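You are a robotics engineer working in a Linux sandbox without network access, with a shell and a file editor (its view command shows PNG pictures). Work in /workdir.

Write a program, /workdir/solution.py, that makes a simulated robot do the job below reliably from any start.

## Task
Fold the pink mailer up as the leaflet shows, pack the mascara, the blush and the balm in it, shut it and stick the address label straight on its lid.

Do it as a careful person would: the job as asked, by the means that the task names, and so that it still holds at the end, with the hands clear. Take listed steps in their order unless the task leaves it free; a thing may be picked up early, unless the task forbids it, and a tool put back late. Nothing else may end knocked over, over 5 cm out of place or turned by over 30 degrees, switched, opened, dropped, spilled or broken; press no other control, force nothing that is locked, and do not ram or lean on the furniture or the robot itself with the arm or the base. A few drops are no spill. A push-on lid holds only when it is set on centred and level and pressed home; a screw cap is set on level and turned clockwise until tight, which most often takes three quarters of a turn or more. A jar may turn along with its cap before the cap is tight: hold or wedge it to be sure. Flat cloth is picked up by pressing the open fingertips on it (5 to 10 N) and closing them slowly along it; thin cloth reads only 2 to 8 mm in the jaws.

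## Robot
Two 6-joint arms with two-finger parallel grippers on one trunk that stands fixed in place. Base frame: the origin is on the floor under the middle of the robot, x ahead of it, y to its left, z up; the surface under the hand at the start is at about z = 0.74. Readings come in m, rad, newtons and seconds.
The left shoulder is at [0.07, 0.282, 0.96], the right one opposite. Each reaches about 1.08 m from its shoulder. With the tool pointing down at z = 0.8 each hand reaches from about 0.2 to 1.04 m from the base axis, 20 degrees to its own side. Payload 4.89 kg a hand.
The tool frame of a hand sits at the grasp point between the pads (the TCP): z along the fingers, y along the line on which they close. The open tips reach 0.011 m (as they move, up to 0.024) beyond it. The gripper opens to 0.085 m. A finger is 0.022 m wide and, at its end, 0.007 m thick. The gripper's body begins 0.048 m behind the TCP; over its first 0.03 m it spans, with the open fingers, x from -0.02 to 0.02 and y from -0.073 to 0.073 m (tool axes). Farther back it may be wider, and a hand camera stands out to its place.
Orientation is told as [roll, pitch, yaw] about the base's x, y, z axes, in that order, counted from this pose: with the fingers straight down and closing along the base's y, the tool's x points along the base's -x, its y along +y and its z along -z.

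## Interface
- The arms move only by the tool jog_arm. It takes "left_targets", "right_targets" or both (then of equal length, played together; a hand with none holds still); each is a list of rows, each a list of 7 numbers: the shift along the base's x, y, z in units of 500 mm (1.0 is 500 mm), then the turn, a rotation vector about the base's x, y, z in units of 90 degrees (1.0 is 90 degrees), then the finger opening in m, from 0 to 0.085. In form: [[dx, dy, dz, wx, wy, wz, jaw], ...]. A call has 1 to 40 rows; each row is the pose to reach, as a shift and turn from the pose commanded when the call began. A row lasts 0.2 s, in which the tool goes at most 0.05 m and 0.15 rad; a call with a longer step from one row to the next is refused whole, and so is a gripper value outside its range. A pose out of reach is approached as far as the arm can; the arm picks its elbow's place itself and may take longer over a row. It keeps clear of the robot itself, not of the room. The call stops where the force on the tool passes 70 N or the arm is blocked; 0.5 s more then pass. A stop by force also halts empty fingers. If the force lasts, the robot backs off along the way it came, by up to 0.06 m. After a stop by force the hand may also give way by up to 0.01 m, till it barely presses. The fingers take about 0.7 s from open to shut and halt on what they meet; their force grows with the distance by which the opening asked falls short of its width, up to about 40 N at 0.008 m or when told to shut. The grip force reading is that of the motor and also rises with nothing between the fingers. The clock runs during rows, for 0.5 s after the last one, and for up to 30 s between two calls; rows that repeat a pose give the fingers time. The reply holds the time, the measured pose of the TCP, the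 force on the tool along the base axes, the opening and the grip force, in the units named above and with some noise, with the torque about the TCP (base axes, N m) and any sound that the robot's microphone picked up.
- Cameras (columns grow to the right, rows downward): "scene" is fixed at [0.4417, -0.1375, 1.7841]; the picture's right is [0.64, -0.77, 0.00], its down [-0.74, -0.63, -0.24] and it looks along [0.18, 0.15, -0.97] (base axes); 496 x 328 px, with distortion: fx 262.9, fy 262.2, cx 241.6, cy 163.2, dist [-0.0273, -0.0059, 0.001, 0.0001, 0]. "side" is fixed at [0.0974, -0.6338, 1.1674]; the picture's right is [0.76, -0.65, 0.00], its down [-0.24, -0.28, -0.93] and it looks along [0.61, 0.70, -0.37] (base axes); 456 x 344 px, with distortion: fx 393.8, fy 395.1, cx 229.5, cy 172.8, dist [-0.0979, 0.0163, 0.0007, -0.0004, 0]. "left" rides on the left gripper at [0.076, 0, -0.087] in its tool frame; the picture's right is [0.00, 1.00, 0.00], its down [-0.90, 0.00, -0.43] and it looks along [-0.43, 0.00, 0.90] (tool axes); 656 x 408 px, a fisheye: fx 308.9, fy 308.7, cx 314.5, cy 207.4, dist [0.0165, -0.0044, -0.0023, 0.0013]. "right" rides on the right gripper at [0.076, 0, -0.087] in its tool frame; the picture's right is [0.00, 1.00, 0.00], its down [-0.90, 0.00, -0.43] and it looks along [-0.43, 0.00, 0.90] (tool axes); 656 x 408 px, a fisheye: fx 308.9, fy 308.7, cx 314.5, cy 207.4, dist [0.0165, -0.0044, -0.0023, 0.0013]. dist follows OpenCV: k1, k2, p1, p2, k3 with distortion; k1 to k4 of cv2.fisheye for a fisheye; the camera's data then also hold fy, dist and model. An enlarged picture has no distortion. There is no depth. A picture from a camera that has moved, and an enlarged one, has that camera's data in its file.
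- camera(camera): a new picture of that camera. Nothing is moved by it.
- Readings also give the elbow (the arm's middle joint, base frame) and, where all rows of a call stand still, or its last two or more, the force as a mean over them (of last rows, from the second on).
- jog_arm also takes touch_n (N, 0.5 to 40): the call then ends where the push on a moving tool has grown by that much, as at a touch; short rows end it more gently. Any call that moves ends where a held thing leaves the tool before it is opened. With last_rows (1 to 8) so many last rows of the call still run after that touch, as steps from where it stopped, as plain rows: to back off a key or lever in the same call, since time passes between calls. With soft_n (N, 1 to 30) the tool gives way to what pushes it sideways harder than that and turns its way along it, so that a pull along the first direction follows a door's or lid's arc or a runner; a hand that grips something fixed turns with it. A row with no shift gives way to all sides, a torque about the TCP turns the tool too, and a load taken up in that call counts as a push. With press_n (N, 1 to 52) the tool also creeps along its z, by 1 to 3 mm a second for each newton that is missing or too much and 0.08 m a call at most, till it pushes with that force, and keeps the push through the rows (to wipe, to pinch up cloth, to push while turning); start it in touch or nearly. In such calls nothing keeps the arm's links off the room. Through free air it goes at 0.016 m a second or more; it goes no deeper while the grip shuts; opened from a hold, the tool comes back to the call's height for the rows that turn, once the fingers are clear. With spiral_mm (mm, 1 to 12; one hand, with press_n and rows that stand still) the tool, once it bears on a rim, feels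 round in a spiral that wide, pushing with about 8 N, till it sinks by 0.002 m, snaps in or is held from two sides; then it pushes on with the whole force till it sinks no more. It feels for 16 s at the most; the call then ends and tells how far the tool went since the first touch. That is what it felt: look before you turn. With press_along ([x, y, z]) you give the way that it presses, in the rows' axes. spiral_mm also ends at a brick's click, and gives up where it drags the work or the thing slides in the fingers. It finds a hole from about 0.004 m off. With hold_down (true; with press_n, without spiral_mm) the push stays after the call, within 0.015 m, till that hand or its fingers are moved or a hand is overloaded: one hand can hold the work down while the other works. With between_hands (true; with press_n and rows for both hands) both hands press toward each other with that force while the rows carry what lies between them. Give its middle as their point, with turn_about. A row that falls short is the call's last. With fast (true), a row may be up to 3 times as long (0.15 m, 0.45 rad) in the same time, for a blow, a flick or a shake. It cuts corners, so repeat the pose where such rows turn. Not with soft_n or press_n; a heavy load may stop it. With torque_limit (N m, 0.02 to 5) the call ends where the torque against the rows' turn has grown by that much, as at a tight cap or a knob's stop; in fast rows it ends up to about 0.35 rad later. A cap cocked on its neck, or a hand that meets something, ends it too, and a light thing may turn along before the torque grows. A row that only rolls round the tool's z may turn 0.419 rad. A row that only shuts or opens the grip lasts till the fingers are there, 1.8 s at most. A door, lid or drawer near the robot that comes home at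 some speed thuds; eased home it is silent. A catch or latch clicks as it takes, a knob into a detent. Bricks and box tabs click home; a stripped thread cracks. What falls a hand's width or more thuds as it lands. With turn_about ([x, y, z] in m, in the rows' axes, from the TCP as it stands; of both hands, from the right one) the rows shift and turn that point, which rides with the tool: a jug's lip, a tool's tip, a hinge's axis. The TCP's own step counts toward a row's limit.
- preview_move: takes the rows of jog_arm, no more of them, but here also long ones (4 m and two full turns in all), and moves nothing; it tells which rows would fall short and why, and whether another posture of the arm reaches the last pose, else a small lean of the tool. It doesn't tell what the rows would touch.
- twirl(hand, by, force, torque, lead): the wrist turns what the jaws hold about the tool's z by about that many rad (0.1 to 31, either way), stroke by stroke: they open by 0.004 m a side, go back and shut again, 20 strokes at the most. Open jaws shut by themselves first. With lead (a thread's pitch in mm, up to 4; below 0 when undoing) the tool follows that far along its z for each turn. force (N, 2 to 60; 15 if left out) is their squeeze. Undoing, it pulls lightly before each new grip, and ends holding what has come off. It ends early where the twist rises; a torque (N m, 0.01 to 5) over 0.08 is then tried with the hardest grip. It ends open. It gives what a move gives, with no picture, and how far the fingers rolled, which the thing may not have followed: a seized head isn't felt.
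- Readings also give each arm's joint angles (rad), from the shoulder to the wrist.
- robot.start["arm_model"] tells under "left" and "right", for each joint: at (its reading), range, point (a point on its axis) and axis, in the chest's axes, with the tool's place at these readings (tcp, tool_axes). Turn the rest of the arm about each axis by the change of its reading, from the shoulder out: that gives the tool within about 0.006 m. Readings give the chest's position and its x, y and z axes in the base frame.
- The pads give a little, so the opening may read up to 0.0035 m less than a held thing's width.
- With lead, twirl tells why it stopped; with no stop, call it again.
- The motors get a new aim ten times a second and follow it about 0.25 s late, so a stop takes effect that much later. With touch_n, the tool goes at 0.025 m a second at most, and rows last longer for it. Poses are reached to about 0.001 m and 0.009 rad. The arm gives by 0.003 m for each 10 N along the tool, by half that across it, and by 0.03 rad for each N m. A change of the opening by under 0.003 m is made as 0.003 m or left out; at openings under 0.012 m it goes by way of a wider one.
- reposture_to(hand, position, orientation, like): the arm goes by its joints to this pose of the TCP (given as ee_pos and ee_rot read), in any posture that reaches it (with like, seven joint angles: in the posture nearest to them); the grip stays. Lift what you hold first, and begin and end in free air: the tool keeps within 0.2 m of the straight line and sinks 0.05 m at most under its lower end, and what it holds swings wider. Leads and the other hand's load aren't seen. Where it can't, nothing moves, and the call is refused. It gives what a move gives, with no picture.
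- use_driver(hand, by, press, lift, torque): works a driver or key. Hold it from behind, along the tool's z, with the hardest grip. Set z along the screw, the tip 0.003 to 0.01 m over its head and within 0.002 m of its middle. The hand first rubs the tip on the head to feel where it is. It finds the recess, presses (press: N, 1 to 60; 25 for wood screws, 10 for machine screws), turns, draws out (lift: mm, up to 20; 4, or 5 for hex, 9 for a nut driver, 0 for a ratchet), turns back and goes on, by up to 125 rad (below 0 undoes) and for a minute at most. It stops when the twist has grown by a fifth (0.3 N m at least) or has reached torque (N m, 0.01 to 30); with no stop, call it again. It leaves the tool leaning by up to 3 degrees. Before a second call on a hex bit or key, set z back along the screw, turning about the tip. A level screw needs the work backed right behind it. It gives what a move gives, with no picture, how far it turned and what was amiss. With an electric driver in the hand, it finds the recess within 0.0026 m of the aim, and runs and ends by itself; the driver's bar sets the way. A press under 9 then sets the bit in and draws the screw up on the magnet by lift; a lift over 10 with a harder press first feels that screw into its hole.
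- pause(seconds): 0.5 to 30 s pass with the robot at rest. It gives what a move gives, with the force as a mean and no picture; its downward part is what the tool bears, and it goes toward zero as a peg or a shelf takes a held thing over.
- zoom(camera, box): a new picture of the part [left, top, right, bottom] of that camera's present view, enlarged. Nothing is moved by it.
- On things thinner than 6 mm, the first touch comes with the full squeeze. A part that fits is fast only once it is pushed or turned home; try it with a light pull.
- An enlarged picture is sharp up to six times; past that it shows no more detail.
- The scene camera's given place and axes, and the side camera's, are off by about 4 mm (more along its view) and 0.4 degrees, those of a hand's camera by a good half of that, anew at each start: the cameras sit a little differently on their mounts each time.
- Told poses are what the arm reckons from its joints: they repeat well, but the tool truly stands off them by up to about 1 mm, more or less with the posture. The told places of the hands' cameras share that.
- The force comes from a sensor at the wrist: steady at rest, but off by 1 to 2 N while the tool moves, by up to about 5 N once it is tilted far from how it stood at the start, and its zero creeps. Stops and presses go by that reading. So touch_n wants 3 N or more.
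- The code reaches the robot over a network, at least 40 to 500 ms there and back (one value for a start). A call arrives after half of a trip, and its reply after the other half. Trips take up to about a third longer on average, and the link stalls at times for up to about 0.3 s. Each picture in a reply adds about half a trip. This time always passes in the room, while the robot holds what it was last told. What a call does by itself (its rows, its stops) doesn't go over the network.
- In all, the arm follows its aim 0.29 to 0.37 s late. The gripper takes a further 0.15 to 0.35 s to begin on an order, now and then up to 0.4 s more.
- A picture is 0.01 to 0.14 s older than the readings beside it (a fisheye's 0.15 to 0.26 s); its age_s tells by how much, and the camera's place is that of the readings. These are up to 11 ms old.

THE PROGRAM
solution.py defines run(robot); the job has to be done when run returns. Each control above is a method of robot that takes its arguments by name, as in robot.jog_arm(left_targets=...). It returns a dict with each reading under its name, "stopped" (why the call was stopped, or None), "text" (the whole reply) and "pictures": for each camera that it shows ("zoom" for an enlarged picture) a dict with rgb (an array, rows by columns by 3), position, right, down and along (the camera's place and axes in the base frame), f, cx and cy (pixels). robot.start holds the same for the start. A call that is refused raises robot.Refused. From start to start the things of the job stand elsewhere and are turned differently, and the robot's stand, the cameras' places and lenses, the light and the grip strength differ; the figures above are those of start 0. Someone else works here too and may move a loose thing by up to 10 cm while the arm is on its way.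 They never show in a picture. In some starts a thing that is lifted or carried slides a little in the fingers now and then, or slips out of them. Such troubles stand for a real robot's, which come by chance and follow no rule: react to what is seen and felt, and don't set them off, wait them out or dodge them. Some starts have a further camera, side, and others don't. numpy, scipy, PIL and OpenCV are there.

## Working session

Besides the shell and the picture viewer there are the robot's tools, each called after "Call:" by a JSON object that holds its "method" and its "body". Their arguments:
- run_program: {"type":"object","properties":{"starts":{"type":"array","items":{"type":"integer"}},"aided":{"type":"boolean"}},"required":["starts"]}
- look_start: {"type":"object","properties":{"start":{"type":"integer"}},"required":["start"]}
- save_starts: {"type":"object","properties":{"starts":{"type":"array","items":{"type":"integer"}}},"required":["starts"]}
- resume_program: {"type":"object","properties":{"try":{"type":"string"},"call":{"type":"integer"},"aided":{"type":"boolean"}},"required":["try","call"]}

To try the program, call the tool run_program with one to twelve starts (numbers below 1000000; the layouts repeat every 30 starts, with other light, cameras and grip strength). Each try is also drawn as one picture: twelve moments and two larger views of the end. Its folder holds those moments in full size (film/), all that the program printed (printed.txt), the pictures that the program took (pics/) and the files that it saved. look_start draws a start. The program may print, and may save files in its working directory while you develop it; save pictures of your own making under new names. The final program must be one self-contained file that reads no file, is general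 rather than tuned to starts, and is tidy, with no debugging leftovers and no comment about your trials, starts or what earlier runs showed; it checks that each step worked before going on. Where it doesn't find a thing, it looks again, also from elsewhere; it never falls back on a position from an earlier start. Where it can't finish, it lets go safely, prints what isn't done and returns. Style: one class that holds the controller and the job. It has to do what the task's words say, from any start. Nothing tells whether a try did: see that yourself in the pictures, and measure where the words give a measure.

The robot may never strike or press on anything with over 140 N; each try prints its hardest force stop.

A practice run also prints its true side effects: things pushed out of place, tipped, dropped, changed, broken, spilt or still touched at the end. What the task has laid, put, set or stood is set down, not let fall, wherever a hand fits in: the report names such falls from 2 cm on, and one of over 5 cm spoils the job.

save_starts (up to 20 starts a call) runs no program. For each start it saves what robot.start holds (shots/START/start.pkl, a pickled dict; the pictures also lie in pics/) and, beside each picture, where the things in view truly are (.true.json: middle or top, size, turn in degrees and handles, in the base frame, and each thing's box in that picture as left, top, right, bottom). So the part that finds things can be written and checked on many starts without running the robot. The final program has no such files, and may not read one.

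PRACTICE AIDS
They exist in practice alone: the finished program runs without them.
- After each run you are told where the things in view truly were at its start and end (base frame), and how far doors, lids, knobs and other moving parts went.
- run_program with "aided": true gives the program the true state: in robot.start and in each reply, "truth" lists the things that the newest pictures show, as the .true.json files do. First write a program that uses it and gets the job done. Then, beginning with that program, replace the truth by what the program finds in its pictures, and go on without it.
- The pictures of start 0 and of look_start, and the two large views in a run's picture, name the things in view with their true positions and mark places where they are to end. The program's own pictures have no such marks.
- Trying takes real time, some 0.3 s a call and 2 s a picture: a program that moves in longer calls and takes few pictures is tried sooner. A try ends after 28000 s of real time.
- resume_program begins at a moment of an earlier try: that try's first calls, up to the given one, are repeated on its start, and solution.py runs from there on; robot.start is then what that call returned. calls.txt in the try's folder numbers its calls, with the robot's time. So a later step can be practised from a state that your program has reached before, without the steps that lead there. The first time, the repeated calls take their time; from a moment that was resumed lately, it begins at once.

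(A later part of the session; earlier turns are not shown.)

```bash
cd /workdir; mkdir -p tmp; cat > tmp/mont.py <<'E'
import cv2, numpy as np, pickle, json
for k in range(2):
    ims=[]
    for s in range(15*k,15*k+15):
        d=pickle.load(open(f'shots/{s}/start.pkl','rb'))
        im=d['pictures']['scene']['rgb'][:,:,::-1].copy()
        im=cv2.resize(im,(496,328))
        cv2.putText(im,str(s),(5,25),0,0.9,(0,255,255),2)
        ims.append(im)
    M=np.vstack([np.hstack(ims[i*3:i*3+3]) for i in range(5)])
    cv2.imwrite(f'tmp/m{k}.png',M)
for s in range(30):
    d=pickle.load(open(f'shots/{s}/start.pkl','rb'))
    T={}
    for c in d['pictures']:
        for t in json.load(open(f'shots/{s}/pics/000_{c}.true.json'))['things']: T[t['name']]=t
    print(s,{c:p['rgb'].shape[:2] for c,p in d['pictures'].items()}, d['left_ee_pos'],d['right_ee_pos'])
    for n in ['pink mailer','mascara','blush','balm','address label','label feeder']:
        t=T.get(n)
        if t: print('   ',n,t['centre'],t['size'],t['yaw'])
    print('   other',[n for n in T if n not in ['pink mailer','mascara','blush','balm','address label','label feeder'] and not n.startswith('pink mailer')])
E
python3 tmp/mont.py
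```

```text
0 {'scene': (328, 496), 'right': (408, 656), 'left': (408, 656), 'side': (344, 456)} [0.6844, 0.3302, 1.0181] [0.6183, -0.1295, 1.0424]
    pink mailer [0.607, 0.121, 0.741] [0.206, 0.123, 0.003] -96.0
    mascara [0.802, 0.377, 0.749] [0.095, 0.032, 0.018] -144.0
    blush [0.52, 0.375, 0.748] [0.066, 0.044, 0.017] -165.0
    balm [0.535, -0.276, 0.748] [0.044, 0.044, 0.016] 145.0
    address label [0.731, -0.249, 0.815] [0.091, 0.096, 0.0] -53.0
    label feeder [0.759, -0.229, 0.777] [0.12, 0.118, 0.075] -53.0
   other []
1 {'scene': (328, 496), 'right': (408, 656), 'left': (408, 656), 'side': (344, 456)} [0.6425, 0.2287, 1.0161] [0.602, -0.2239, 1.0501]
    pink mailer [0.752, 0.017, 0.741] [0.206, 0.123, 0.003] 123.0
    mascara [0.756, 0.293, 0.749] [0.095, 0.032, 0.018] -14.0
    blush [0.55, 0.418, 0.748] [0.066, 0.044, 0.017] -144.0
    balm [0.738, -0.245, 0.748] [0.044, 0.044, 0.016] 114.0
    address label [0.805, -0.353, 0.815] [0.091, 0.096, 0.0] -103.0
   other []
2 {'scene': (328, 496), 'right': (408, 656), 'left': (408, 656), 'side': (344, 456)} [0.5916, 0.3997, 1.011] [0.5467, -0.123, 0.9954]
    pink mailer [0.604, 0.098, 0.741] [0.206, 0.123, 0.003] 149.0
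    mascara [0.673, 0.441, 0.749] [0.095, 0.032, 0.018] 66.0
    blush [0.529, 0.327, 0.748] [0.066, 0.044, 0.017] -167.0
    balm [0.536, -0.313, 0.748] [0.044, 0.044, 0.016] 31.0
    address label [0.728, -0.235, 0.815] [0.091, 0.096, 0.0] -77.0
    label feeder [0.762, -0.227, 0.777] [0.12, 0.118, 0.075] -77.0
   other []
3 {'scene': (328, 496), 'right': (408, 656), 'left': (408, 656), 'side': (344, 456)} [0.6522, 0.3815, 1.0526] [0.6214, -0.2158, 1.0217]
    pink mailer [0.634, 0.009, 0.741] [0.206, 0.123, 0.003] 116.0
    mascara [0.621, 0.385, 0.749] [0.095, 0.032, 0.018] 121.0
    blush [0.484, 0.336, 0.748] [0.066, 0.044, 0.017] -98.0
    balm [0.516, -0.283, 0.748] [0.044, 0.044, 0.016] -41.0
    address label [0.807, -0.313, 0.815] [0.091, 0.096, 0.0] -108.0
    label feeder [0.841, -0.323, 0.777] [0.12, 0.118, 0.075] -108.0
   other []
4 {'scene': (328, 496), 'right': (408, 656), 'left': (408, 656), 'side': (344, 456)} [0.6795, 0.2867, 0.9984] [0.5379, -0.158, 1.074]
    pink mailer [0.557, 0.112, 0.741] [0.206, 0.123, 0.003] -124.0
    mascara [0.798, 0.38, 0.749] [0.095, 0.032, 0.018] -70.0
    blush [0.799, 0.233, 0.748] [0.066, 0.044, 0.017] -106.0
    balm [0.489, -0.364, 0.748] [0.044, 0.044, 0.016] -41.0
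    address label [0.711, -0.356, 0.815] [0.091, 0.096, 0.0] -73.0
   other []
5 {'scene': (328, 496), 'right': (408, 656), 'left': (408, 656), 'side': (344, 456)} [0.7163, 0.3594, 1.0112] [0.6434, -0.2356, 1.0804]
    pink mailer [0.664, 0.093, 0.741] [0.206, 0.123, 0.003] 65.0
    mascara [0.514, 0.38, 0.749] [0.095, 0.032, 0.018] -153.0
    blush [0.653, 0.372, 0.748] [0.066, 0.044, 0.017] -147.0
    balm [0.458, -0.151, 0.748] [0.044, 0.044, 0.016] -155.0
    address label [0.681, -0.284, 0.815] [0.091, 0.096, 0.0] -86.0
    label feeder [0.716, -0.281, 0.777] [0.12, 0.118, 0.075] -86.0
   other []
6 {'scene': (328, 496), 'right': (408, 656), 'left': (408, 656), 'side': (344, 456)} [0.5477, 0.2924, 0.9805] [0.5423, -0.1427, 1.0774]
    pink mailer [0.673, 0.083, 0.741] [0.206, 0.123, 0.003] -108.0
    mascara [0.878, 0.266, 0.749] [0.095, 0.032, 0.018] 55.0
    blush [0.586, 0.351, 0.748] [0.066, 0.044, 0.017] -16.0
    balm [0.716, -0.193, 0.748] [0.044, 0.044, 0.016] 128.0
    address label [0.684, -0.326, 0.815] [0.091, 0.096, 0.0] -91.0
   other []
7 {'scene': (328, 496), 'right': (408, 656), 'left': (408, 656), 'side': (344, 456)} [0.6379, 0.4267, 1.0404] [0.6128, -0.1779, 1.0512]
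    pink mailer [0.605, 0.098, 0.741] [0.206, 0.123, 0.003] -76.0
    mascara [0.707, 0.441, 0.749] [0.095, 0.032, 0.018] 147.0
    blush [0.591, 0.453, 0.748] [0.066, 0.044, 0.017] 127.0
    balm [0.851, -0.101, 0.748] [0.044, 0.044, 0.016] -100.0
    address label [0.653, -0.345, 0.815] [0.091, 0.096, 0.0] -76.0
    label feeder [0.686, -0.336, 0.777] [0.12, 0.118, 0.075] -76.0
   other []
8 {'scene': (328, 496), 'right': (408, 656), 'left': (408, 656), 'side': (344, 456)} [0.6266, 0.2321, 1.0387] [0.5538, -0.3076, 1.0154]
    pink mailer [0.785, -0.001, 0.741] [0.206, 0.123, 0.003] 154.0
    mascara [0.761, 0.312, 0.749] [0.095, 0.032, 0.018] -66.0
    blush [0.564, 0.341, 0.748] [0.066, 0.044, 0.017] -134.0
    balm [0.664, -0.39, 0.748] [0.044, 0.044, 0.016] 146.0
    address label [0.743, -0.376, 0.815] [0.091, 0.096, 0.0] -86.0
    label feeder [0.778, -0.373, 0.777] [0.12, 0.118, 0.075] -86.0
   other []
9 {'scene': (328, 496), 'right': (408, 656), 'left': (408, 656), 'side': (344, 456)} [0.6615, 0.3452, 1.021] [0.5342, -0.168, 1.0828]
    pink mailer [0.518, 0.046, 0.741] [0.206, 0.123, 0.003] -108.0
    mascara [0.715, 0.202, 0.749] [0.095, 0.032, 0.018] 91.0
    blush [0.643, 0.374, 0.748] [0.066, 0.044, 0.017] 132.0
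    balm [0.565, -0.385, 0.748] [0.044, 0.044, 0.016] 175.0
    address label [0.766, -0.331, 0.815] [0.091, 0.096, 0.0] -99.0
   other []
10 {'scene': (328, 496), 'right': (408, 656), 'left': (408, 656), 'side': (344, 456)} [0.5934, 0.3017, 1.021] [0.5943, -0.2927, 1.0027]
    pink mailer [0.586, 0.014, 0.741] [0.206, 0.123, 0.003] -116.0
    mascara [0.818, 0.243, 0.749] [0.095, 0.032, 0.018] -50.0
    blush [0.672, 0.367, 0.748] [0.066, 0.044, 0.017] 123.0
    balm [0.546, -0.381, 0.748] [0.044, 0.044, 0.016] -7.0
    address label [0.67, -0.381, 0.815] [0.091, 0.096, 0.0] -101.0
    label feeder [0.704, -0.388, 0.777] [0.12, 0.118, 0.075] -101.0
   other []
11 {'scene': (328, 496), 'right': (408, 656), 'left': (408, 656), 'side': (344, 456)} [0.5903, 0.3417, 1.0069] [0.6592, -0.2916, 1.0275]
    pink mailer [0.783, 0.073, 0.741] [0.206, 0.123, 0.003] 68.0
    mascara [0.744, 0.316, 0.749] [0.095, 0.032, 0.018] 164.0
    blush [0.738, 0.401, 0.748] [0.066, 0.044, 0.017] 85.0
    balm [0.734, -0.305, 0.748] [0.044, 0.044, 0.016] 56.0
    address label [0.863, -0.256, 0.815] [0.091, 0.096, 0.0] -74.0
    label feeder [0.896, -0.247, 0.777] [0.12, 0.118, 0.075] -74.0
   other []
12 {'scene': (328, 496), 'right': (408, 656), 'left': (408, 656), 'side': (344, 456)} [0.7072, 0.3836, 1.0163] [0.6461, -0.1204, 1.0269]
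    pink mailer [0.632, 0.118, 0.741] [0.206, 0.123, 0.003] -83.0
    mascara [0.597, 0.447, 0.749] [0.095, 0.032, 0.018] -145.0
    blush [0.753, 0.364, 0.748] [0.066, 0.044, 0.017] -148.0
    balm [0.639, -0.183, 0.748] [0.044, 0.044, 0.016] -3.0
    address label [0.618, -0.328, 0.815] [0.091, 0.096, 0.0] -119.0
   other []
13 {'scene': (328, 496), 'right': (408, 656), 'left': (408, 656), 'side': (344, 456)} [0.6717, 0.3671, 1.0152] [0.5399, -0.1504, 1.0586]
    pink mailer [0.546, 0.097, 0.741] [0.206, 0.123, 0.003] -108.0
    mascara [0.74, 0.313, 0.749] [0.095, 0.032, 0.018] 124.0
    blush [0.475, 0.353, 0.748] [0.066, 0.044, 0.017] 41.0
    balm [0.487, -0.218, 0.748] [0.044, 0.044, 0.016] -38.0
    address label [0.58, -0.31, 0.815] [0.091, 0.096, 0.0] -70.0
    label feeder [0.613, -0.298, 0.777] [0.12, 0.118, 0.075] -70.0
   other []
14 {'scene': (328, 496), 'right': (408, 656), 'left': (408, 656), 'side': (344, 456)} [0.6247, 0.2779, 0.9786] [0.5376, -0.1561, 1.0551]
    pink mailer [0.658, 0.011, 0.741] [0.206, 0.123, 0.003] -69.0
    mascara [0.836, 0.354, 0.749] [0.095, 0.032, 0.018] 80.0
    blush [0.606, 0.342, 0.748] [0.066, 0.044, 0.017] -39.0
    balm [0.866, -0.134, 0.748] [0.044, 0.044, 0.016] -162.0
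    address label [0.772, -0.293, 0.815] [0.091, 0.096, 0.0] -107.0
   other []
15 {'scene': (328, 496), 'right': (408, 656), 'left': (408, 656), 'side': (344, 456)} [0.5968, 0.2363, 1.0593] [0.631, -0.2329, 0.9876]
    pink mailer [0.57, 0.02, 0.741] [0.206, 0.123, 0.003] -120.0
    mascara [0.815, 0.411, 0.749] [0.095, 0.032, 0.018] 126.0
    blush [0.793, 0.19, 0.748] [0.066, 0.044, 0.017] -176.0
    balm [0.601, -0.296, 0.748] [0.044, 0.044, 0.016] -73.0
    address label [0.701, -0.328, 0.815] [0.091, 0.096, 0.0] -60.0
    label feeder [0.731, -0.311, 0.777] [0.12, 0.118, 0.075] -60.0
   other []
16 {'scene': (328, 496), 'right': (408, 656), 'left': (408, 656), 'side': (344, 456)} [0.59, 0.3757, 1.0024] [0.5426, -0.1413, 1.0275]
    pink mailer [0.621, 0.057, 0.741] [0.206, 0.123, 0.003] -134.0
    mascara [0.703, 0.435, 0.749] [0.095, 0.032, 0.018] -174.0
    blush [0.521, 0.284, 0.748] [0.066, 0.044, 0.017] -148.0
    balm [0.532, -0.201, 0.748] [0.044, 0.044, 0.016] -155.0
    address label [0.849, -0.274, 0.815] [0.091, 0.096, 0.0] -78.0
   other []
17 {'scene': (328, 496), 'right': (408, 656), 'left': (408, 656), 'side': (344, 456)} [0.5368, 0.3236, 1.0733] [0.6357, -0.167, 0.989]
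    pink mailer [0.538, 0.089, 0.741] [0.206, 0.123, 0.003] -114.0
    mascara [0.522, 0.401, 0.749] [0.095, 0.032, 0.018] 87.0
    blush [0.781, 0.501, 0.748] [0.066, 0.044, 0.017] 50.0
    balm [0.58, -0.165, 0.748] [0.044, 0.044, 0.016] 158.0
    address label [0.619, -0.312, 0.815] [0.091, 0.096, 0.0] -71.0
    label feeder [0.652, -0.3, 0.777] [0.12, 0.118, 0.075] -71.0
   other []
18 {'scene': (328, 496), 'right': (408, 656), 'left': (408, 656), 'side': (344, 456)} [0.5894, 0.1909, 1.0696] [0.6623, -0.2143, 1.0548]
    pink mailer [0.716, -0.027, 0.741] [0.206, 0.123, 0.003] -77.0
    mascara [0.728, 0.392, 0.749] [0.095, 0.032, 0.018] -115.0
    blush [0.868, 0.294, 0.748] [0.066, 0.044, 0.017] 59.0
    balm [0.567, -0.229, 0.748] [0.044, 0.044, 0.016] -127.0
    address label [0.647, -0.38, 0.815] [0.091, 0.096, 0.0] -55.0
    label feeder [0.676, -0.36, 0.777] [0.12, 0.118, 0.075] -55.0
   other []
19 {'scene': (328, 496), 'right': (408, 656), 'left': (408, 656), 'side': (344, 456)} [0.5951, 0.3621, 1.0338] [0.5383, -0.1564, 1.0528]
    pink mailer [0.576, 0.08, 0.741] [0.206, 0.123, 0.003] -110.0
    mascara [0.752, 0.288, 0.749] [0.095, 0.032, 0.018] -107.0
    blush [0.836, 0.269, 0.748] [0.066, 0.044, 0.017] -91.0
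    balm [0.534, -0.28, 0.748] [0.044, 0.044, 0.016] 15.0
    address label [0.686, -0.251, 0.815] [0.091, 0.096, 0.0] -110.0
    label feeder [0.719, -0.263, 0.777] [0.12, 0.118, 0.075] -110.0
   other []
20 {'scene': (328, 496), 'right': (408, 656), 'left': (408, 656), 'side': (344, 456)} [0.6663, 0.3123, 1.0723] [0.5338, -0.1699, 1.0344]
    pink mailer [0.752, -0.01, 0.741] [0.206, 0.123, 0.003] -8.0
    mascara [0.571, 0.256, 0.749] [0.095, 0.032, 0.018] -133.0
    blush [0.727, 0.418, 0.748] [0.066, 0.044, 0.017] -100.0
    balm [0.652, -0.186, 0.748] [0.044, 0.044, 0.016] -170.0
    address label [0.795, -0.276, 0.815] [0.091, 0.096, 0.0] -117.0
    label feeder [0.826, -0.291, 0.777] [0.12, 0.118, 0.075] -117.0
   other []
21 {'scene': (328, 496), 'right': (408, 656), 'left': (408, 656), 'side': (344, 456)} [0.6659, 0.3091, 1.0661] [0.5891, -0.1601, 1.0349]
    pink mailer [0.662, 0.045, 0.741] [0.206, 0.123, 0.003] 51.0
    mascara [0.645, 0.491, 0.749] [0.095, 0.032, 0.018] -153.0
    blush [0.594, 0.351, 0.748] [0.066, 0.044, 0.017] -115.0
    balm [0.699, -0.305, 0.748] [0.044, 0.044, 0.016] 89.0
    address label [0.789, -0.241, 0.815] [0.091, 0.096, 0.0] -64.0
    label feeder [0.82, -0.226, 0.777] [0.12, 0.118, 0.075] -64.0
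   other []
22 {'scene': (328, 496), 'right': (408, 656), 'left': (408, 656), 'side': (344, 456)} [0.5313, 0.3448, 0.9882] [0.6279, -0.2397, 1.009]
    pink mailer [0.75, 0.125, 0.741] [0.206, 0.123, 0.003] 126.0
    mascara [0.831, 0.341, 0.749] [0.095, 0.032, 0.018] -161.0
    blush [0.7, 0.403, 0.748] [0.066, 0.044, 0.017] 153.0
    balm [0.666, -0.162, 0.748] [0.044, 0.044, 0.016] -19.0
    address label [0.719, -0.381, 0.815] [0.091, 0.096, 0.0] -94.0
    label feeder [0.754, -0.384, 0.777] [0.12, 0.118, 0.075] -94.0
   other []
23 {'scene': (328, 496), 'right': (408, 656), 'left': (408, 656), 'side': (344, 456)} [0.7331, 0.3107, 0.9796] [0.6129, -0.2707, 0.987]
    pink mailer [0.588, 0.01, 0.741] [0.206, 0.123, 0.003] -74.0
    mascara [0.717, 0.292, 0.749] [0.095, 0.032, 0.018] 88.0
    blush [0.553, 0.312, 0.748] [0.066, 0.044, 0.017] 20.0
    balm [0.461, -0.26, 0.748] [0.044, 0.044, 0.016] 171.0
    address label [0.571, -0.328, 0.815] [0.091, 0.096, 0.0] -109.0
    label feeder [0.604, -0.34, 0.777] [0.12, 0.118, 0.075] -109.0
   other []
24 {'scene': (328, 496), 'right': (408, 656), 'left': (408, 656), 'side': (344, 456)} [0.5788, 0.2355, 1.0055] [0.6316, -0.2253, 1.0295]
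    pink mailer [0.607, 0.042, 0.741] [0.206, 0.123, 0.003] -91.0
    mascara [0.62, 0.411, 0.749] [0.095, 0.032, 0.018] 6.0
    blush [0.899, 0.262, 0.748] [0.066, 0.044, 0.017] -4.0
    balm [0.575, -0.269, 0.748] [0.044, 0.044, 0.016] -133.0
    address label [0.811, -0.346, 0.815] [0.091, 0.096, 0.0] -82.0
   other []
25 {'scene': (328, 496), 'right': (408, 656), 'left': (408, 656), 'side': (344, 456)} [0.6481, 0.3661, 0.9909] [0.7185, -0.2498, 0.9896]
    pink mailer [0.625, 0.084, 0.741] [0.206, 0.123, 0.003] -151.0
    mascara [0.763, 0.361, 0.749] [0.095, 0.032, 0.018] -84.0
    blush [0.465, 0.253, 0.748] [0.066, 0.044, 0.017] -10.0
    balm [0.513, -0.349, 0.748] [0.044, 0.044, 0.016] 111.0
    address label [0.743, -0.282, 0.815] [0.091, 0.096, 0.0] -74.0
    label feeder [0.776, -0.272, 0.777] [0.12, 0.118, 0.075] -74.0
   other []
26 {'scene': (328, 496), 'right': (408, 656), 'left': (408, 656), 'side': (344, 456)} [0.5863, 0.2836, 1.0737] [0.5789, -0.2616, 1.0194]
    pink mailer [0.67, 0.067, 0.741] [0.206, 0.123, 0.003] -153.0
    mascara [0.652, 0.35, 0.749] [0.095, 0.032, 0.018] 84.0
    blush [0.554, 0.237, 0.748] [0.066, 0.044, 0.017] -162.0
    balm [0.559, -0.331, 0.748] [0.044, 0.044, 0.016] 6.0
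    address label [0.794, -0.365, 0.815] [0.091, 0.096, 0.0] -56.0
    label feeder [0.823, -0.346, 0.777] [0.12, 0.118, 0.075] -56.0
   other []
27 {'scene': (328, 496), 'right': (408, 656), 'left': (408, 656), 'side': (344, 456)} [0.6769, 0.2392, 1.0539] [0.7, -0.2499, 1.013]
    pink mailer [0.654, 0.02, 0.741] [0.206, 0.123, 0.003] -93.0
    mascara [0.829, 0.287, 0.749] [0.095, 0.032, 0.018] 112.0
    blush [0.638, 0.375, 0.748] [0.066, 0.044, 0.017] -134.0
    balm [0.638, -0.304, 0.748] [0.044, 0.044, 0.016] 2.0
    address label [0.786, -0.299, 0.815] [0.091, 0.096, 0.0] -59.0
    label feeder [0.816, -0.281, 0.777] [0.12, 0.118, 0.075] -59.0
   other []
28 {'scene': (328, 496), 'right': (408, 656), 'left': (408, 656), 'side': (344, 456)} [0.6513, 0.3082, 1.0729] [0.6169, -0.296, 1.0456]
    pink mailer [0.612, 0.021, 0.741] [0.206, 0.123, 0.003] -58.0
    mascara [0.826, 0.363, 0.749] [0.095, 0.032, 0.018] 111.0
    blush [0.582, 0.291, 0.748] [0.066, 0.044, 0.017] -34.0
    balm [0.482, -0.326, 0.748] [0.044, 0.044, 0.016] 8.0
    address label [0.579, -0.341, 0.815] [0.091, 0.096, 0.0] -112.0
    label feeder [0.612, -0.354, 0.777] [0.12, 0.118, 0.075] -112.0
   other []
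29 {'scene': (328, 496), 'right': (408, 656), 'left': (408, 656), 'side': (344, 456)} [0.5217, 0.2053, 1.0537] [0.537, -0.1612, 0.9876]
    pink mailer [0.695, 0.011, 0.741] [0.206, 0.123, 0.003] -137.0
    mascara [0.613, 0.328, 0.749] [0.095, 0.032, 0.018] -71.0
    blush [0.798, 0.27, 0.748] [0.066, 0.044, 0.017] -41.0
    balm [0.628, -0.225, 0.748] [0.044, 0.044, 0.016] -116.0
    address label [0.739, -0.312, 0.815] [0.091, 0.096, 0.0] -97.0
    label feeder [0.774, -0.317, 0.777] [0.12, 0.118, 0.075] -97.0
   other []
```

View /workdir/tmp/m0.png

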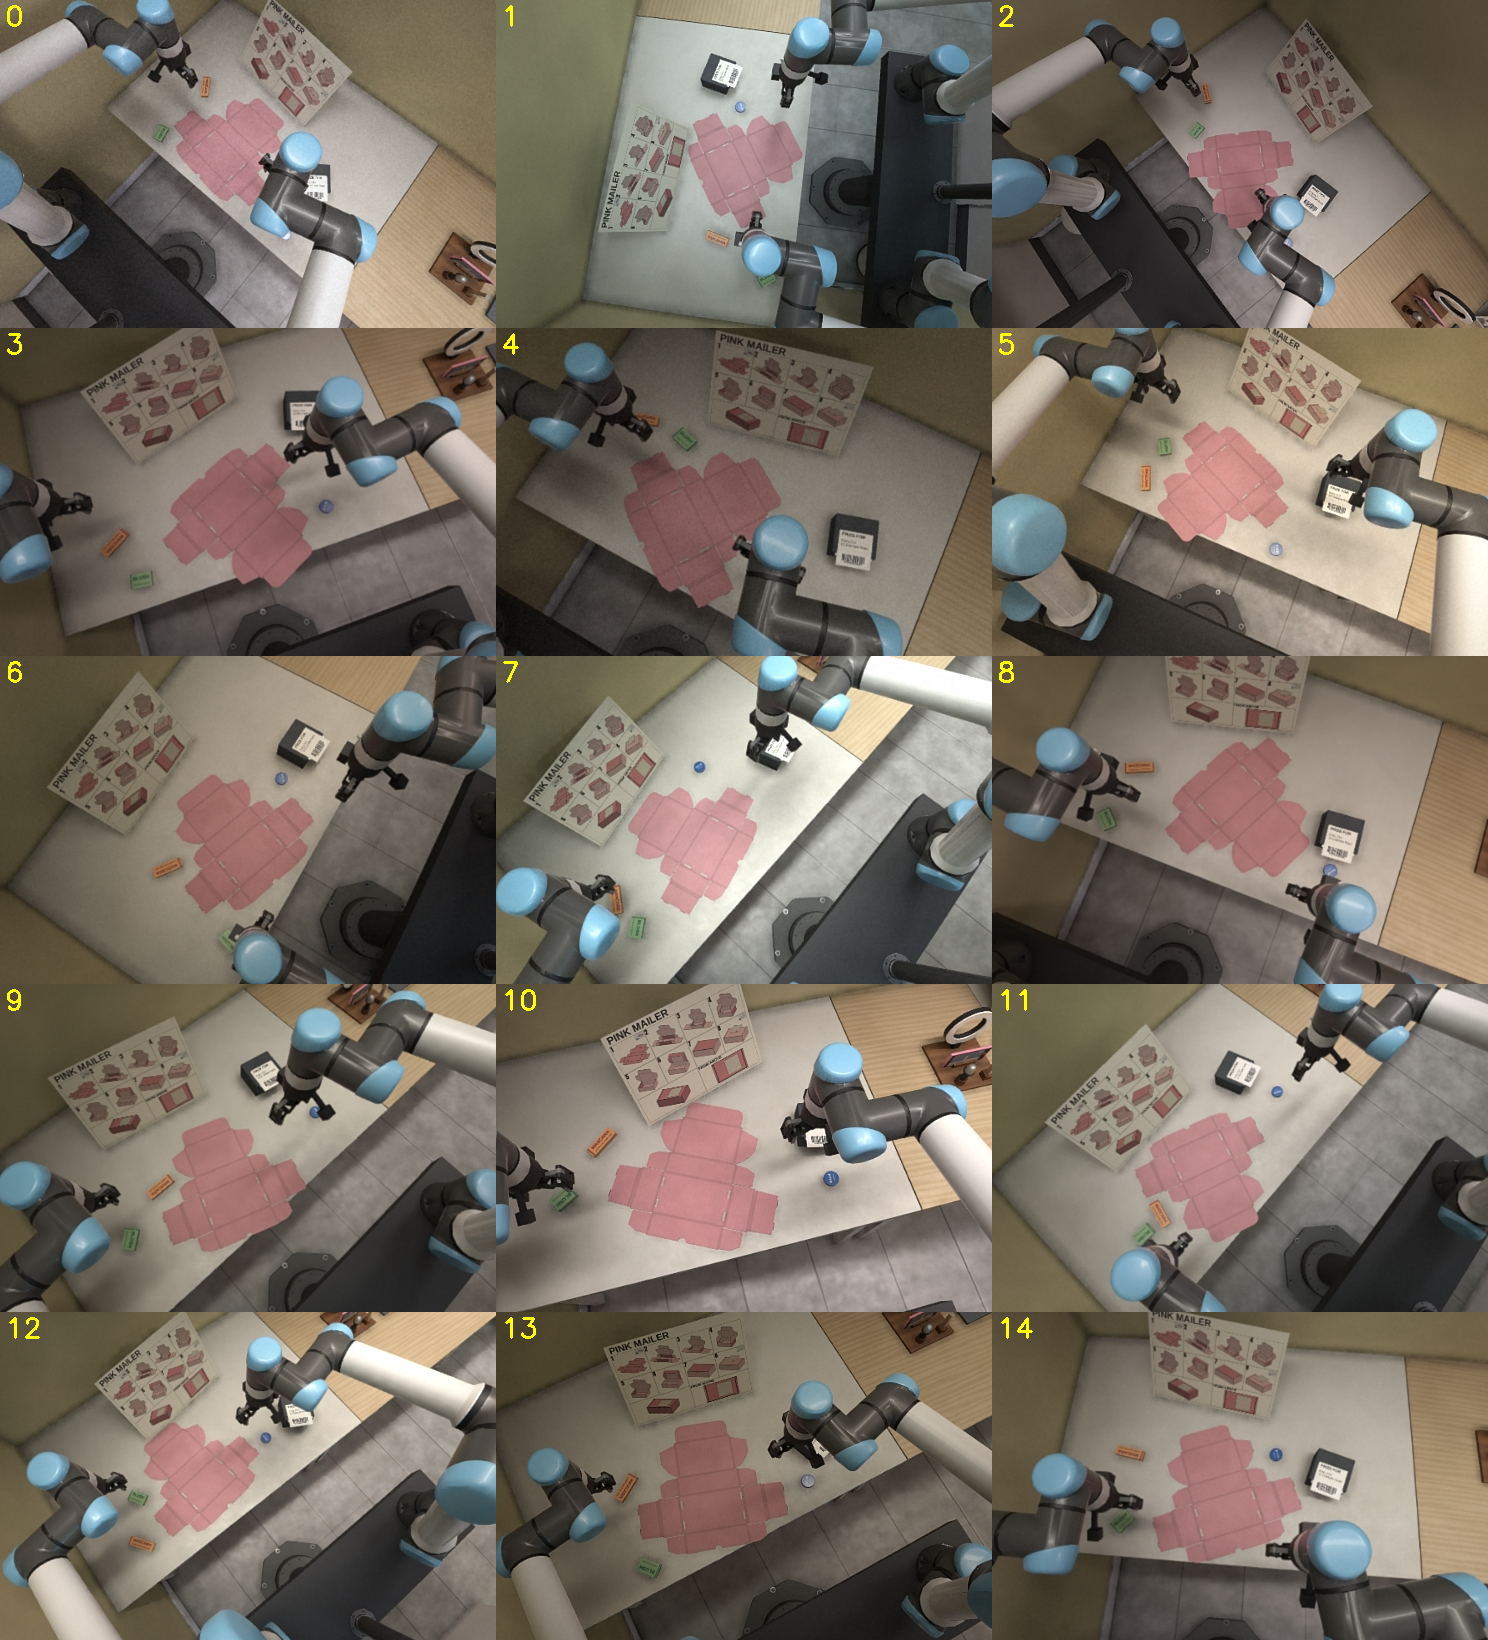

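```bash
cd /workdir; cat > tmp/lib0.py <<'E'
import numpy as np, cv2, pickle
from scipy.spatial.transform import Rotation as Rot
R0=np.diag([-1.,1.,-1.])
class H:
    def __init__(s,robot):
        s.r=robot; s.last=robot.start
        s.p={h:np.array(robot.start[h+'_ee_pos']) for h in('left','right')}
        s.R={h:Rot.from_euler('xyz',robot.start[h+'_ee_rot']).as_matrix()@R0 for h in('left','right')}
        s.j={h:0.085 for h in s.p}
    def go(s,h,p,R=None,jaw=None,step=0.045,rs=0.14,**kw):
        p=np.array(p,float); R=s.R[h] if R is None else R; jaw=s.j[h] if jaw is None else jaw
        d=p-s.p[h]; w=Rot.from_matrix(R@s.R[h].T).as_rotvec()
        n=int(max(1,np.ceil(np.linalg.norm(d)/step),np.ceil(np.linalg.norm(w)/rs)))
        rows=[list(d*(i/n)/0.5)+list(w*(i/n)/(np.pi/2))+[jaw] for i in range(1,n+1)]
        s.last=s.r.jog_arm(**{h+'_targets':rows},**kw)
        s.p[h]=p;s.R[h]=R;s.j[h]=jaw
        print(s.last['text'])
        return s.last
def RR(r,p,y): return Rot.from_euler('xyz',[r,p,y],degrees=True).as_matrix()@R0
E
cat tmp/lib0.py > solution.py; cat >> solution.py <<'E'
def run(robot):
    h=H(robot)
    r=h.go('left',[0.72,0.12,1.0],RR(0,-30,0))
    print(list(r['pictures']))
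    r=robot.camera(camera='left')
    r=robot.zoom(camera='left',box=[160,0,480,240])
    h.go('left',[0.78,0.10,0.90],RR(0,-50,0))
    r=robot.camera(camera='left')
    r=robot.zoom(camera='left',box=[160,0,480,240])
    h.go('left',[0.64,0.12,1.08],RR(0,25,0))
    r=robot.camera(camera='left')
    r=robot.zoom(camera='left',box=[160,0,480,240])
    print({k:v for k,v in r['pictures']['zoom'].items() if k!='rgb'})
E
```

```text
(no output)
```

Call:
{"method": "run_program", "body": {"starts": [0], "aided": true}}

```text
start 0: the program ran to its end; ended at 7 s after 9 calls; force stops 0; side effects: none; picture: runs/003_start0/film.png
truly, at the start (base frame, m): pink mailer middle [0.607, 0.121, 0.741], turned -96.0 degrees; mascara middle [0.802, 0.377, 0.749], turned -144.0 degrees; pink mailer inside top [0.611, 0.12, 0.743], turned -96.0 degrees; blush middle [0.52, 0.375, 0.748], turned -165.0 degrees; balm middle [0.535, -0.276, 0.748], turned 145.0 degrees; address label middle [0.731, -0.249, 0.815], turned -53.0 degrees; pink mailer left inner wall middle [0.629, 0.324, 0.741], turned to 0.0 degrees (shut 90.0, open 0.0); pink mailer left wall top middle [0.626, 0.29, 0.741], turned to 0.0 degrees (shut 90.0, open 0.0); pink mailer left back ear middle [0.712, 0.237, 0.741], turned to 0.0 degrees (shut 90.0, open 0.0); pink mailer left outer wall middle [0.622, 0.255, 0.741], turned to 0.0 degrees (shut 90.0, open 0.0); pink mailer right inner wall middle [0.585, -0.082, 0.741], turned to 0.0 degrees (shut 90.0, open 0.0); pink mailer right wall top middle [0.589, -0.048, 0.741], turned to 0.0 degrees (shut 90.0, open 0.0); label feeder middle [0.759, -0.229, 0.777], turned -53.0 degrees; pink mailer left lid wing middle [0.804, 0.215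, 0.741], turned to 0.0 degrees (shut 90.0, open 0.0); pink mailer right outer wall middle [0.592, -0.013, 0.741], turned to 0.0 degrees (shut 90.0, open 0.0); pink mailer left front ear middle [0.53, 0.257, 0.741], turned to -0.0 degrees (shut 90.0, open 0.0)
truly, at the end (base frame, m): pink mailer middle [0.607, 0.121, 0.741], turned -96.0 degrees; mascara middle [0.802, 0.377, 0.749], turned -144.0 degrees; pink mailer inside top [0.611, 0.12, 0.743], turned -96.0 degrees; blush middle [0.52, 0.375, 0.748], turned -165.0 degrees; balm middle [0.535, -0.276, 0.748], turned 145.0 degrees; address label middle [0.731, -0.249, 0.815], turned -53.0 degrees; pink mailer right inner wall middle [0.585, -0.082, 0.741], turned to 0.0 degrees (shut 90.0, open 0.0); pink mailer right wall top middle [0.589, -0.048, 0.741], turned to 0.0 degrees (shut 90.0, open 0.0); label feeder middle [0.759, -0.229, 0.777], turned -53.0 degrees; pink mailer right outer wall middle [0.592, -0.013, 0.741], turned to 0.0 degrees (shut 90.0, open 0.0); pink mailer right back ear middle [0.684, -0.016, 0.741], turned to 0.0 degrees (shut 90.0, open 0.0); pink mailer back wall middle [0.7, 0.111, 0.741], turned to -0.0 degrees (shut 90.0, open 0.0); pink mailer right front ear middle [0.502, 0.004, 0.741], turned to -0.0 degrees (shut 90.0, open 0.0); pink mailer right lid wing middle [0.779, -0.014, 0.741], turned to 0.0 degrees (shut 90.0, open 0.0); pink mailer front wall middle [0.515, 0.131, 0.741], turned to 0.0 degrees (shut 90.0, open 0.0); pink mailer left outer wall middle [0.622, 0.255, 0.741], turned to 0.0 degrees (shut 90.0, open 0.0)
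truly, parts that move: pink mailer left inner wall turns from 90 (shut) to 0 (open) degrees: 0 at the start, 0 to 0 on the way, 0 at the end; pink mailer left wall top turns from 90 (shut) to 0 (open) degrees: 0 at the start, 0 to 0 on the way, 0 at the end; pink mailer left back ear turns from 90 (shut) to 0 (open) degrees: 0 at the start, 0 to 0 on the way, 0 at the end; pink mailer left outer wall turns from 90 (shut) to 0 (open) degrees: 0 at the start, 0 to 0 on the way, 0 at the end; pink mailer right inner wall turns from 90 (shut) to 0 (open) degrees: 0 at the start, 0 to 0 on the way, 0 at the end; pink mailer right wall top turns from 90 (shut) to 0 (open) degrees: 0 at the start, 0 to 0 on the way, 0 at the end; pink mailer left lid wing turns from 90 (shut) to 0 (open) degrees: 0 at the start, 0 to 0 on the way, 0 at the end; pink mailer right outer wall turns from 90 (shut) to 0 (open) degrees: 0 at the start, 0 to 0 on the way, 0 at the end
rce: [0.6, -0.8, 0.4]
left_ft_torque: [0.11, 0.08, 0.03]
left_gripper_width: 0.0853
left_grasp_force: 0.0
left_joint angles: [0.29, 0.414, 0.0, 1.656, 2.569, 1.714, 0.258]
left_elbow: [0.221, 0.365, 1.3489]
right_ee_pos: [0.6182, -0.1295, 1.0424]
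right_ee_rot: [-0.002, 0.0, 0.002]
right_wrist_force: [-0.3, 0.1, -0.4]
right_ft_torque: [-0.01, -0.06, 0.02]
right_gripper_width: 0.0853
right_grasp_force: 0.1
right_joint angles: [0.265, 0.314, 0.0, 1.461, 1.775, 1.573, 0.265]
right_elbow: [0.1849, -0.3788, 1.3641]
left joints allow a turn about the tool's z of: [3.316, -2.793]
chest position: [-0.0003, -0.0, 0.9601]
chest axes: [[1.0, -0.0001, 0.0001], [0.0001, 1.0, 0.0], [-0.0001, 0.0, 1.0]]
[]
t: 3.4
left_ee_pos: [0.7789, 0.0997, 0.9005]
left_ee_rot: [-0.002, -0.873, 0.003]
left_wrist_force: [0.6, -1.5, 1.0]
left_ft_torque: [0.18, 0.13, 0.15]
left_gripper_width: 0.0853
left_grasp_force: 0.0
left_joint angles: [0.323, 0.731, 0.0, 1.693, 3.271, 1.817, 0.215]
left_elbow: [0.327, 0.3228, 1.2761]
right_ee_pos: [0.6183, -0.1297, 1.0423]
right_ee_rot: [0.0, 0.0, 0.002]
right_wrist_force: [-0.2, 0.3, 0.2]
right_ft_torque: [-0.04, -0.04, 0.01]
right_gripper_width: 0.0853
right_grasp_force: 0.0
right_joint angles: [0.265, 0.314, 0.0, 1.463, 1.775, 1.573, 0.265]
right_elbow: [0.1849, -0.3788, 1.3641]
left joints allow a turn about the tool's z of: [3.142, -2.793]
chest position: [-0.0002, -0.0001, 0.9601]
chest axes: [[1.0, 0.0, 0.0], [0.0, 1.0, 0.0001], [0.0, -0.0001, 1.0]]
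t: 6.5
left_ee_pos: [0.6401, 0.1195, 1.0797]
left_ee_rot: [0.0, 0.436, -0.002]
left_wrist_force: [-0.2, 1.3, -0.4]
left_ft_torque: [-0.19, -0.02, 0.11]
left_gripper_width: 0.0853
left_grasp_force: 0.0
left_joint angles: [0.234, 0.635, 0.0, 0.84, 1.047, 1.475, 0.211]
left_elbow: [0.3031, 0.3551, 1.3021]
right_ee_pos: [0.6185, -0.1293, 1.0422]
right_ee_rot: [-0.002, 0.0, 0.002]
right_wrist_force: [-0.1, -0.3, -0.1]
right_ft_torque: [0.04, -0.03, 0.01]
right_gripper_width: 0.0853
right_grasp_force: 0.1
right_joint angles: [0.265, 0.314, 0.0, 1.463, 1.775, 1.573, 0.265]
right_elbow: [0.1849, -0.3788, 1.3641]
left joints allow a turn about the tool's z of: [3.142, -2.793]
chest position: [0.0, -0.0, 0.9601]
chest axes: [[1.0, 0.0, -0.0003], [0.0, 1.0, 0.0], [0.0003, 0.0, 1.0]]
{'position': array([0.6084, 0.12  , 1.1912]), 'right': array([0.0028, 1.    , 0.0011]), 'down': array([ 1.    , -0.0028,  0.0087]), 'along': array([ 0.0087,  0.0011, -1.    ]), 'f': 480.7, 'cx': 313.8, 'cy': 514.3, 'age_s': 0.194}
```

```bash
cd /workdir; ls -R runs/003_start0 | head -50; cat runs/003_start0/calls.txt; ls runs pics
```

```text
runs/003_start0:
calls.txt
film
film.png
pics
printed.txt
solution.py

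runs/003_start0/film:
00_0s.png
01_0s.png
02_0s.png
03_7s.png
04_7s.png
05_7s.png
06_7s.png
07_7s.png
08_7s.png
09_7s.png
10_7s.png
11_7s.png

runs/003_start0/pics:
000_left.json
000_left.png
000_right.json
000_right.png
000_scene.json
000_scene.png
000_side.json
000_side.png
002_left.json
002_left.png
003_zoom.json
003_zoom.png
005_left.json
005_left.png
006_zoom.json
006_zoom.png
009_left.json
009_left.png
010_zoom.json
010_zoom.png
1 1.7 s jog_arm
2 1.8 s camera
3 2.0 s zoom
4 3.4 s jog_arm
5 3.5 s camera
6 3.7 s zoom
7 6.5 s jog_arm
8 6.7 s camera
9 6.8 s zoom
pics:

runs:
003_start0
```

View /workdir/runs/003_start0/pics/002_left.png

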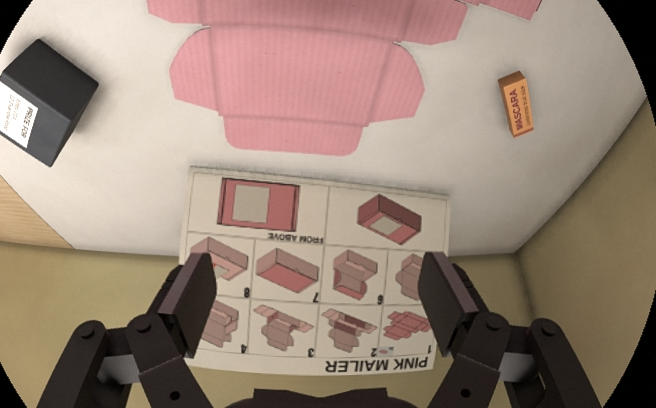

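View /workdir/runs/003_start0/pics/005_left.png

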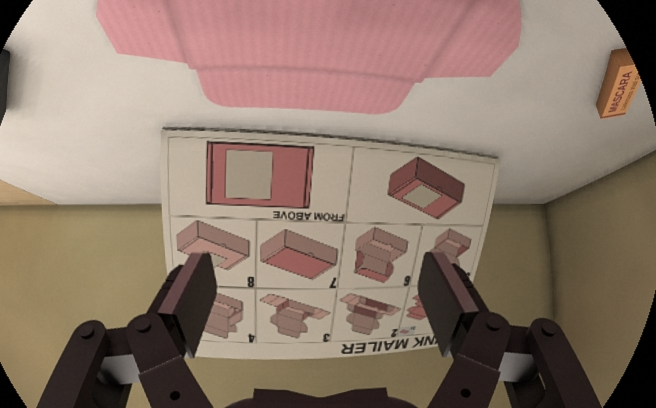

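View /workdir/runs/003_start0/pics/009_left.png

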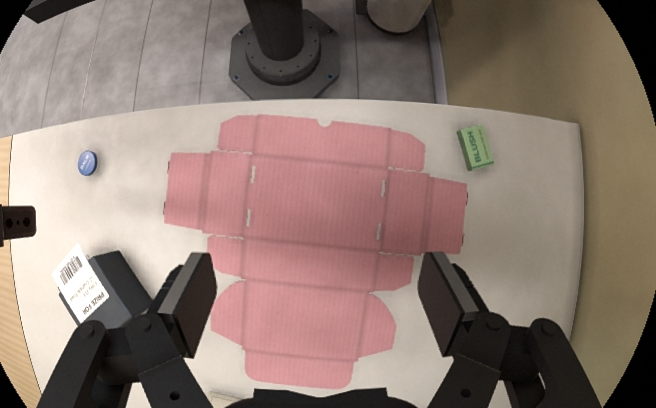

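View /workdir/runs/003_start0/pics/003_zoom.png

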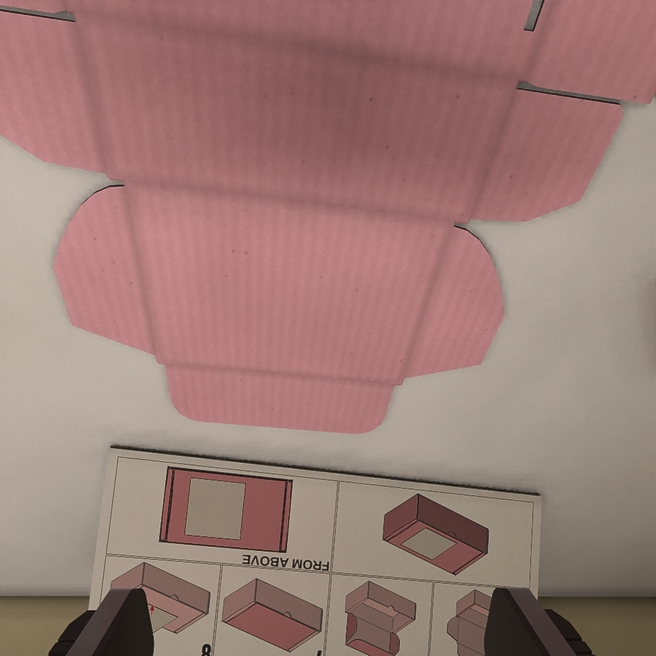

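```bash
cd /workdir; cat tmp/lib0.py | sed "s/print(s.last\['text'\])/pass/" > solution.py; cat >> solution.py <<'E'
def run(robot):
    h=H(robot)
    h.go('left',[0.85,0.10,0.99],RR(0,-72,0))
    r=robot.camera(camera='left')
    for b in ([150,0,490,260],[160,110,330,260],[310,110,480,260],[160,0,330,150],[310,0,480,150]):
        r=robot.zoom(camera='left',box=b)
    h.go('left',[0.64,0.12,1.0],RR(0,25,0))
    for x,y in ((0.60,0.27),(0.60,0.12),(0.58,-0.0),(0.78,0.0),(0.78,0.1),(0.80,0.22)):
        if y<0.05: h.go('right',[0.55,-0.35,1.1])
        h.go('left',[x+0.07,y,0.88],RR(0,25,0))
        r=robot.camera(camera='left')
        r=robot.zoom(camera='left',box=[150,0,490,260])
    h.go('left',[0.64,0.3,1.0],RR(0,0,0))
    h.go('right',[0.62,-0.32,0.88],RR(0,-45,37))
    r=robot.camera(camera='right')
    r=robot.zoom(camera='right',box=[150,60,490,320])
    r=robot.zoom(camera='side',box=[290,170,400,260])
    print(r['truth'])
E
```

```text
(no output)
```

Call:
{"method": "run_program", "body": {"starts": [0], "aided": true}}

```text
start 0: the program ran to its end; ended at 27 s after 33 calls; force stops 0; side effects: none; picture: runs/004_start0/film.png
truly, at the start (base frame, m): pink mailer middle [0.607, 0.121, 0.741], turned -96.0 degrees; mascara middle [0.802, 0.377, 0.749], turned -144.0 degrees; pink mailer inside top [0.611, 0.12, 0.743], turned -96.0 degrees; blush middle [0.52, 0.375, 0.748], turned -165.0 degrees; balm middle [0.535, -0.276, 0.748], turned 145.0 degrees; address label middle [0.731, -0.249, 0.815], turned -53.0 degrees; pink mailer left inner wall middle [0.629, 0.324, 0.741], turned to 0.0 degrees (shut 90.0, open 0.0); pink mailer left wall top middle [0.626, 0.29, 0.741], turned to 0.0 degrees (shut 90.0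, open 0.0); pink mailer left back ear middle [0.712, 0.237, 0.741], turned to 0.0 degrees (shut 90.0, open 0.0); pink mailer left outer wall middle [0.622, 0.255, 0.741], turned to 0.0 degrees (shut 90.0, open 0.0); pink mailer right inner wall middle [0.585, -0.082, 0.741], turned to 0.0 degrees (shut 90.0, open 0.0); pink mailer right wall top middle [0.589, -0.048, 0.741], turned to 0.0 degrees (shut 90.0, open 0.0); label feeder middle [0.759, -0.229, 0.777], turned -53.0 degrees; pink mailer left lid wing middle [0.804, 0.215, 0.741], turned to 0.0 degrees (shut 90.0, open 0.0); pink mailer right outer wall middle [0.592, -0.013, 0.741], turned to 0.0 degrees (shut 90.0, open 0.0); pink mailer left front ear middle [0.53, 0.257, 0.741], turned to -0.0 degrees (shut 90.0, open 0.0)
truly, at the end (base frame, m): pink mailer middle [0.607, 0.121, 0.741], turned -96.0 degrees; mascara middle [0.802, 0.377, 0.749], turned -144.0 degrees; pink mailer inside top [0.611, 0.12, 0.743], turned -96.0 degrees; blush middle [0.52, 0.375, 0.748], turned -165.0 degrees; balm middle [0.535, -0.276, 0.748], turned 145.0 degrees; address label middle [0.731, -0.249, 0.815], turned -53.0 degrees; label feeder middle [0.759, -0.229, 0.777], turned -53.0 degrees; pink mailer left front ear middle [0.53, 0.257, 0.741], turned to -0.0 degrees (shut 90.0, open 0.0); pink mailer left wall top middle [0.626, 0.29, 0.741], turned to 0.0 degrees (shut 90.0, open 0.0); pink mailer left inner wall middle [0.629, 0.324, 0.741], turned to 0.0 degrees (shut 90.0, open 0.0); pink mailer left outer wall middle [0.622, 0.255, 0.741], turned to 0.0 degrees (shut 90.0, open 0.0); pink mailer right inner wall middle [0.585, -0.082, 0.741], turned to 0.0 degrees (shut 90.0, open 0.0); pink mailer right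 wall top middle [0.589, -0.048, 0.741], turned to 0.0 degrees (shut 90.0, open 0.0); pink mailer front wall middle [0.515, 0.131, 0.741], turned to 0.0 degrees (shut 90.0, open 0.0); pink mailer left back ear middle [0.712, 0.237, 0.741], turned to 0.0 degrees (shut 90.0, open 0.0); pink mailer right outer wall middle [0.592, -0.013, 0.741], turned to 0.0 degrees (shut 90.0, open 0.0)
truly, parts that move: pink mailer left inner wall turns from 90 (shut) to 0 (open) degrees: 0 at the start, 0 to 0 on the way, 0 at the end; pink mailer left wall top turns from 90 (shut) to 0 (open) degrees: 0 at the start, 0 to 0 on the way, 0 at the end; pink mailer left back ear turns from 90 (shut) to 0 (open) degrees: 0 at the start, 0 to 0 on the way, 0 at the end; pink mailer left outer wall turns from 90 (shut) to 0 (open) degrees: 0 at the start, 0 to 0 on the way, 0 at the end; pink mailer right inner wall turns from 90 (shut) to 0 (open) degrees: 0 at the start, 0 to 0 on the way, 0 at the end; pink mailer right wall top turns from 90 (shut) to 0 (open) degrees: 0 at the start, 0 to 0 on the way, 0 at the end; pink mailer left lid wing turns from 90 (shut) to 0 (open) degrees: 0 at the start, 0 to 0 on the way, 0 at the end; pink mailer right outer wall turns from 90 (shut) to 0 (open) degrees: 0 at the start, 0 to 0 on the way, 0 at the end
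 'pink mailer inside', 'top': [0.611, 0.12, 0.743], 'size': [0.162, 0.096], 'yaw': -96.0}, {'name': 'blush', 'centre': [0.52, 0.375, 0.748], 'size': [0.066, 0.044, 0.017], 'yaw': -165.0, 'tilt': 0, 'foot_top_z': [0.74, 0.757]}, {'name': 'balm', 'centre': [0.535, -0.276, 0.748], 'size': [0.044, 0.044, 0.016], 'yaw': 145.0, 'tilt': 0, 'foot_top_z': [0.74, 0.756]}, {'name': 'address label', 'centre': [0.731, -0.249, 0.815], 'size': [0.091, 0.096, 0.0], 'yaw': -53.0, 'tilt': 0, 'foot_top_z': [0.814, 0.816]}, {'name': 'label feeder', 'centre': [0.759, -0.229, 0.777], 'size': [0.12, 0.118, 0.075], 'yaw': -53.0, 'tilt': 0, 'foot_top_z': [0.74, 0.815]}, {'name': 'pink mailer left front ear', 'centre': [0.53, 0.257, 0.741], 'handles': [[0.536, 0.279, 0.741]], 'moves': 'turns', 'axis': [0.99, -0.11, 0.0], 'pivot': [0.525, 0.23, 0.741], 'now': -0.0, 'shut_open': [90.0, 0.0]}, {'name': 'pink mailer left wall top', 'centre': [0.626, 0.29, 0.741], 'moves': 'turns', 'axis': [0.99, -0.11, 0.0], 'pivot': [0.625, 0.286, 0.741], 'now': 0.0, 'shut_open': [90.0, 0.0]}, {'name': 'pink mailer left inner wall', 'centre': [0.629, 0.324, 0.741], 'handles': [[0.632, 0.347, 0.741]], 'moves': 'turns', 'axis': [0.99, -0.11, 0.0], 'pivot': [0.626, 0.293, 0.741], 'now': 0.0, 'shut_open': [90.0, 0.0]}, {'name': 'pink mailer left outer wall', 'centre': [0.622, 0.255, 0.741], 'moves': 'turns', 'axis': [0.99, -0.11, 0.0], 'pivot': [0.618, 0.223, 0.741], 'now': 0.0, 'shut_open': [90.0, 0.0]}, {'name': 'pink mailer right inner wall', 'centre': [0.585, -0.082, 0.741], 'handles': [[0.582, -0.105, 0.741]], 'moves': 'turns', 'axis': [-0.99, 0.11, 0.0], 'pivot': [0.588, -0.051, 0.741], 'now': 0.0, 'shut_open': [90.0, 0.0]}, {'name': 'pink mailer right wall top', 'centre': [0.589, -0.048, 0.741], 'moves': 'turns',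 'axis': [-0.99, 0.11, 0.0], 'pivot': [0.589, -0.045, 0.741], 'now': 0.0, 'shut_open': [90.0, 0.0]}, {'name': 'pink mailer front wall', 'centre': [0.515, 0.131, 0.741], 'moves': 'turns', 'axis': [0.11, 0.99, 0.0], 'pivot': [0.546, 0.127, 0.741], 'now': 0.0, 'shut_open': [90.0, 0.0]}, {'name': 'pink mailer left back ear', 'centre': [0.712, 0.237, 0.741], 'handles': [[0.711, 0.26, 0.741]], 'moves': 'turns', 'axis': [0.99, -0.11, 0.0], 'pivot': [0.711, 0.21, 0.741], 'now': 0.0, 'shut_open': [90.0, 0.0]}, {'name': 'pink mailer right outer wall', 'centre': [0.592, -0.013, 0.741], 'moves': 'turns', 'axis': [-0.99, 0.11, 0.0], 'pivot': [0.596, 0.018, 0.741], 'now': 0.0, 'shut_open': [90.0, 0.0]}]
```

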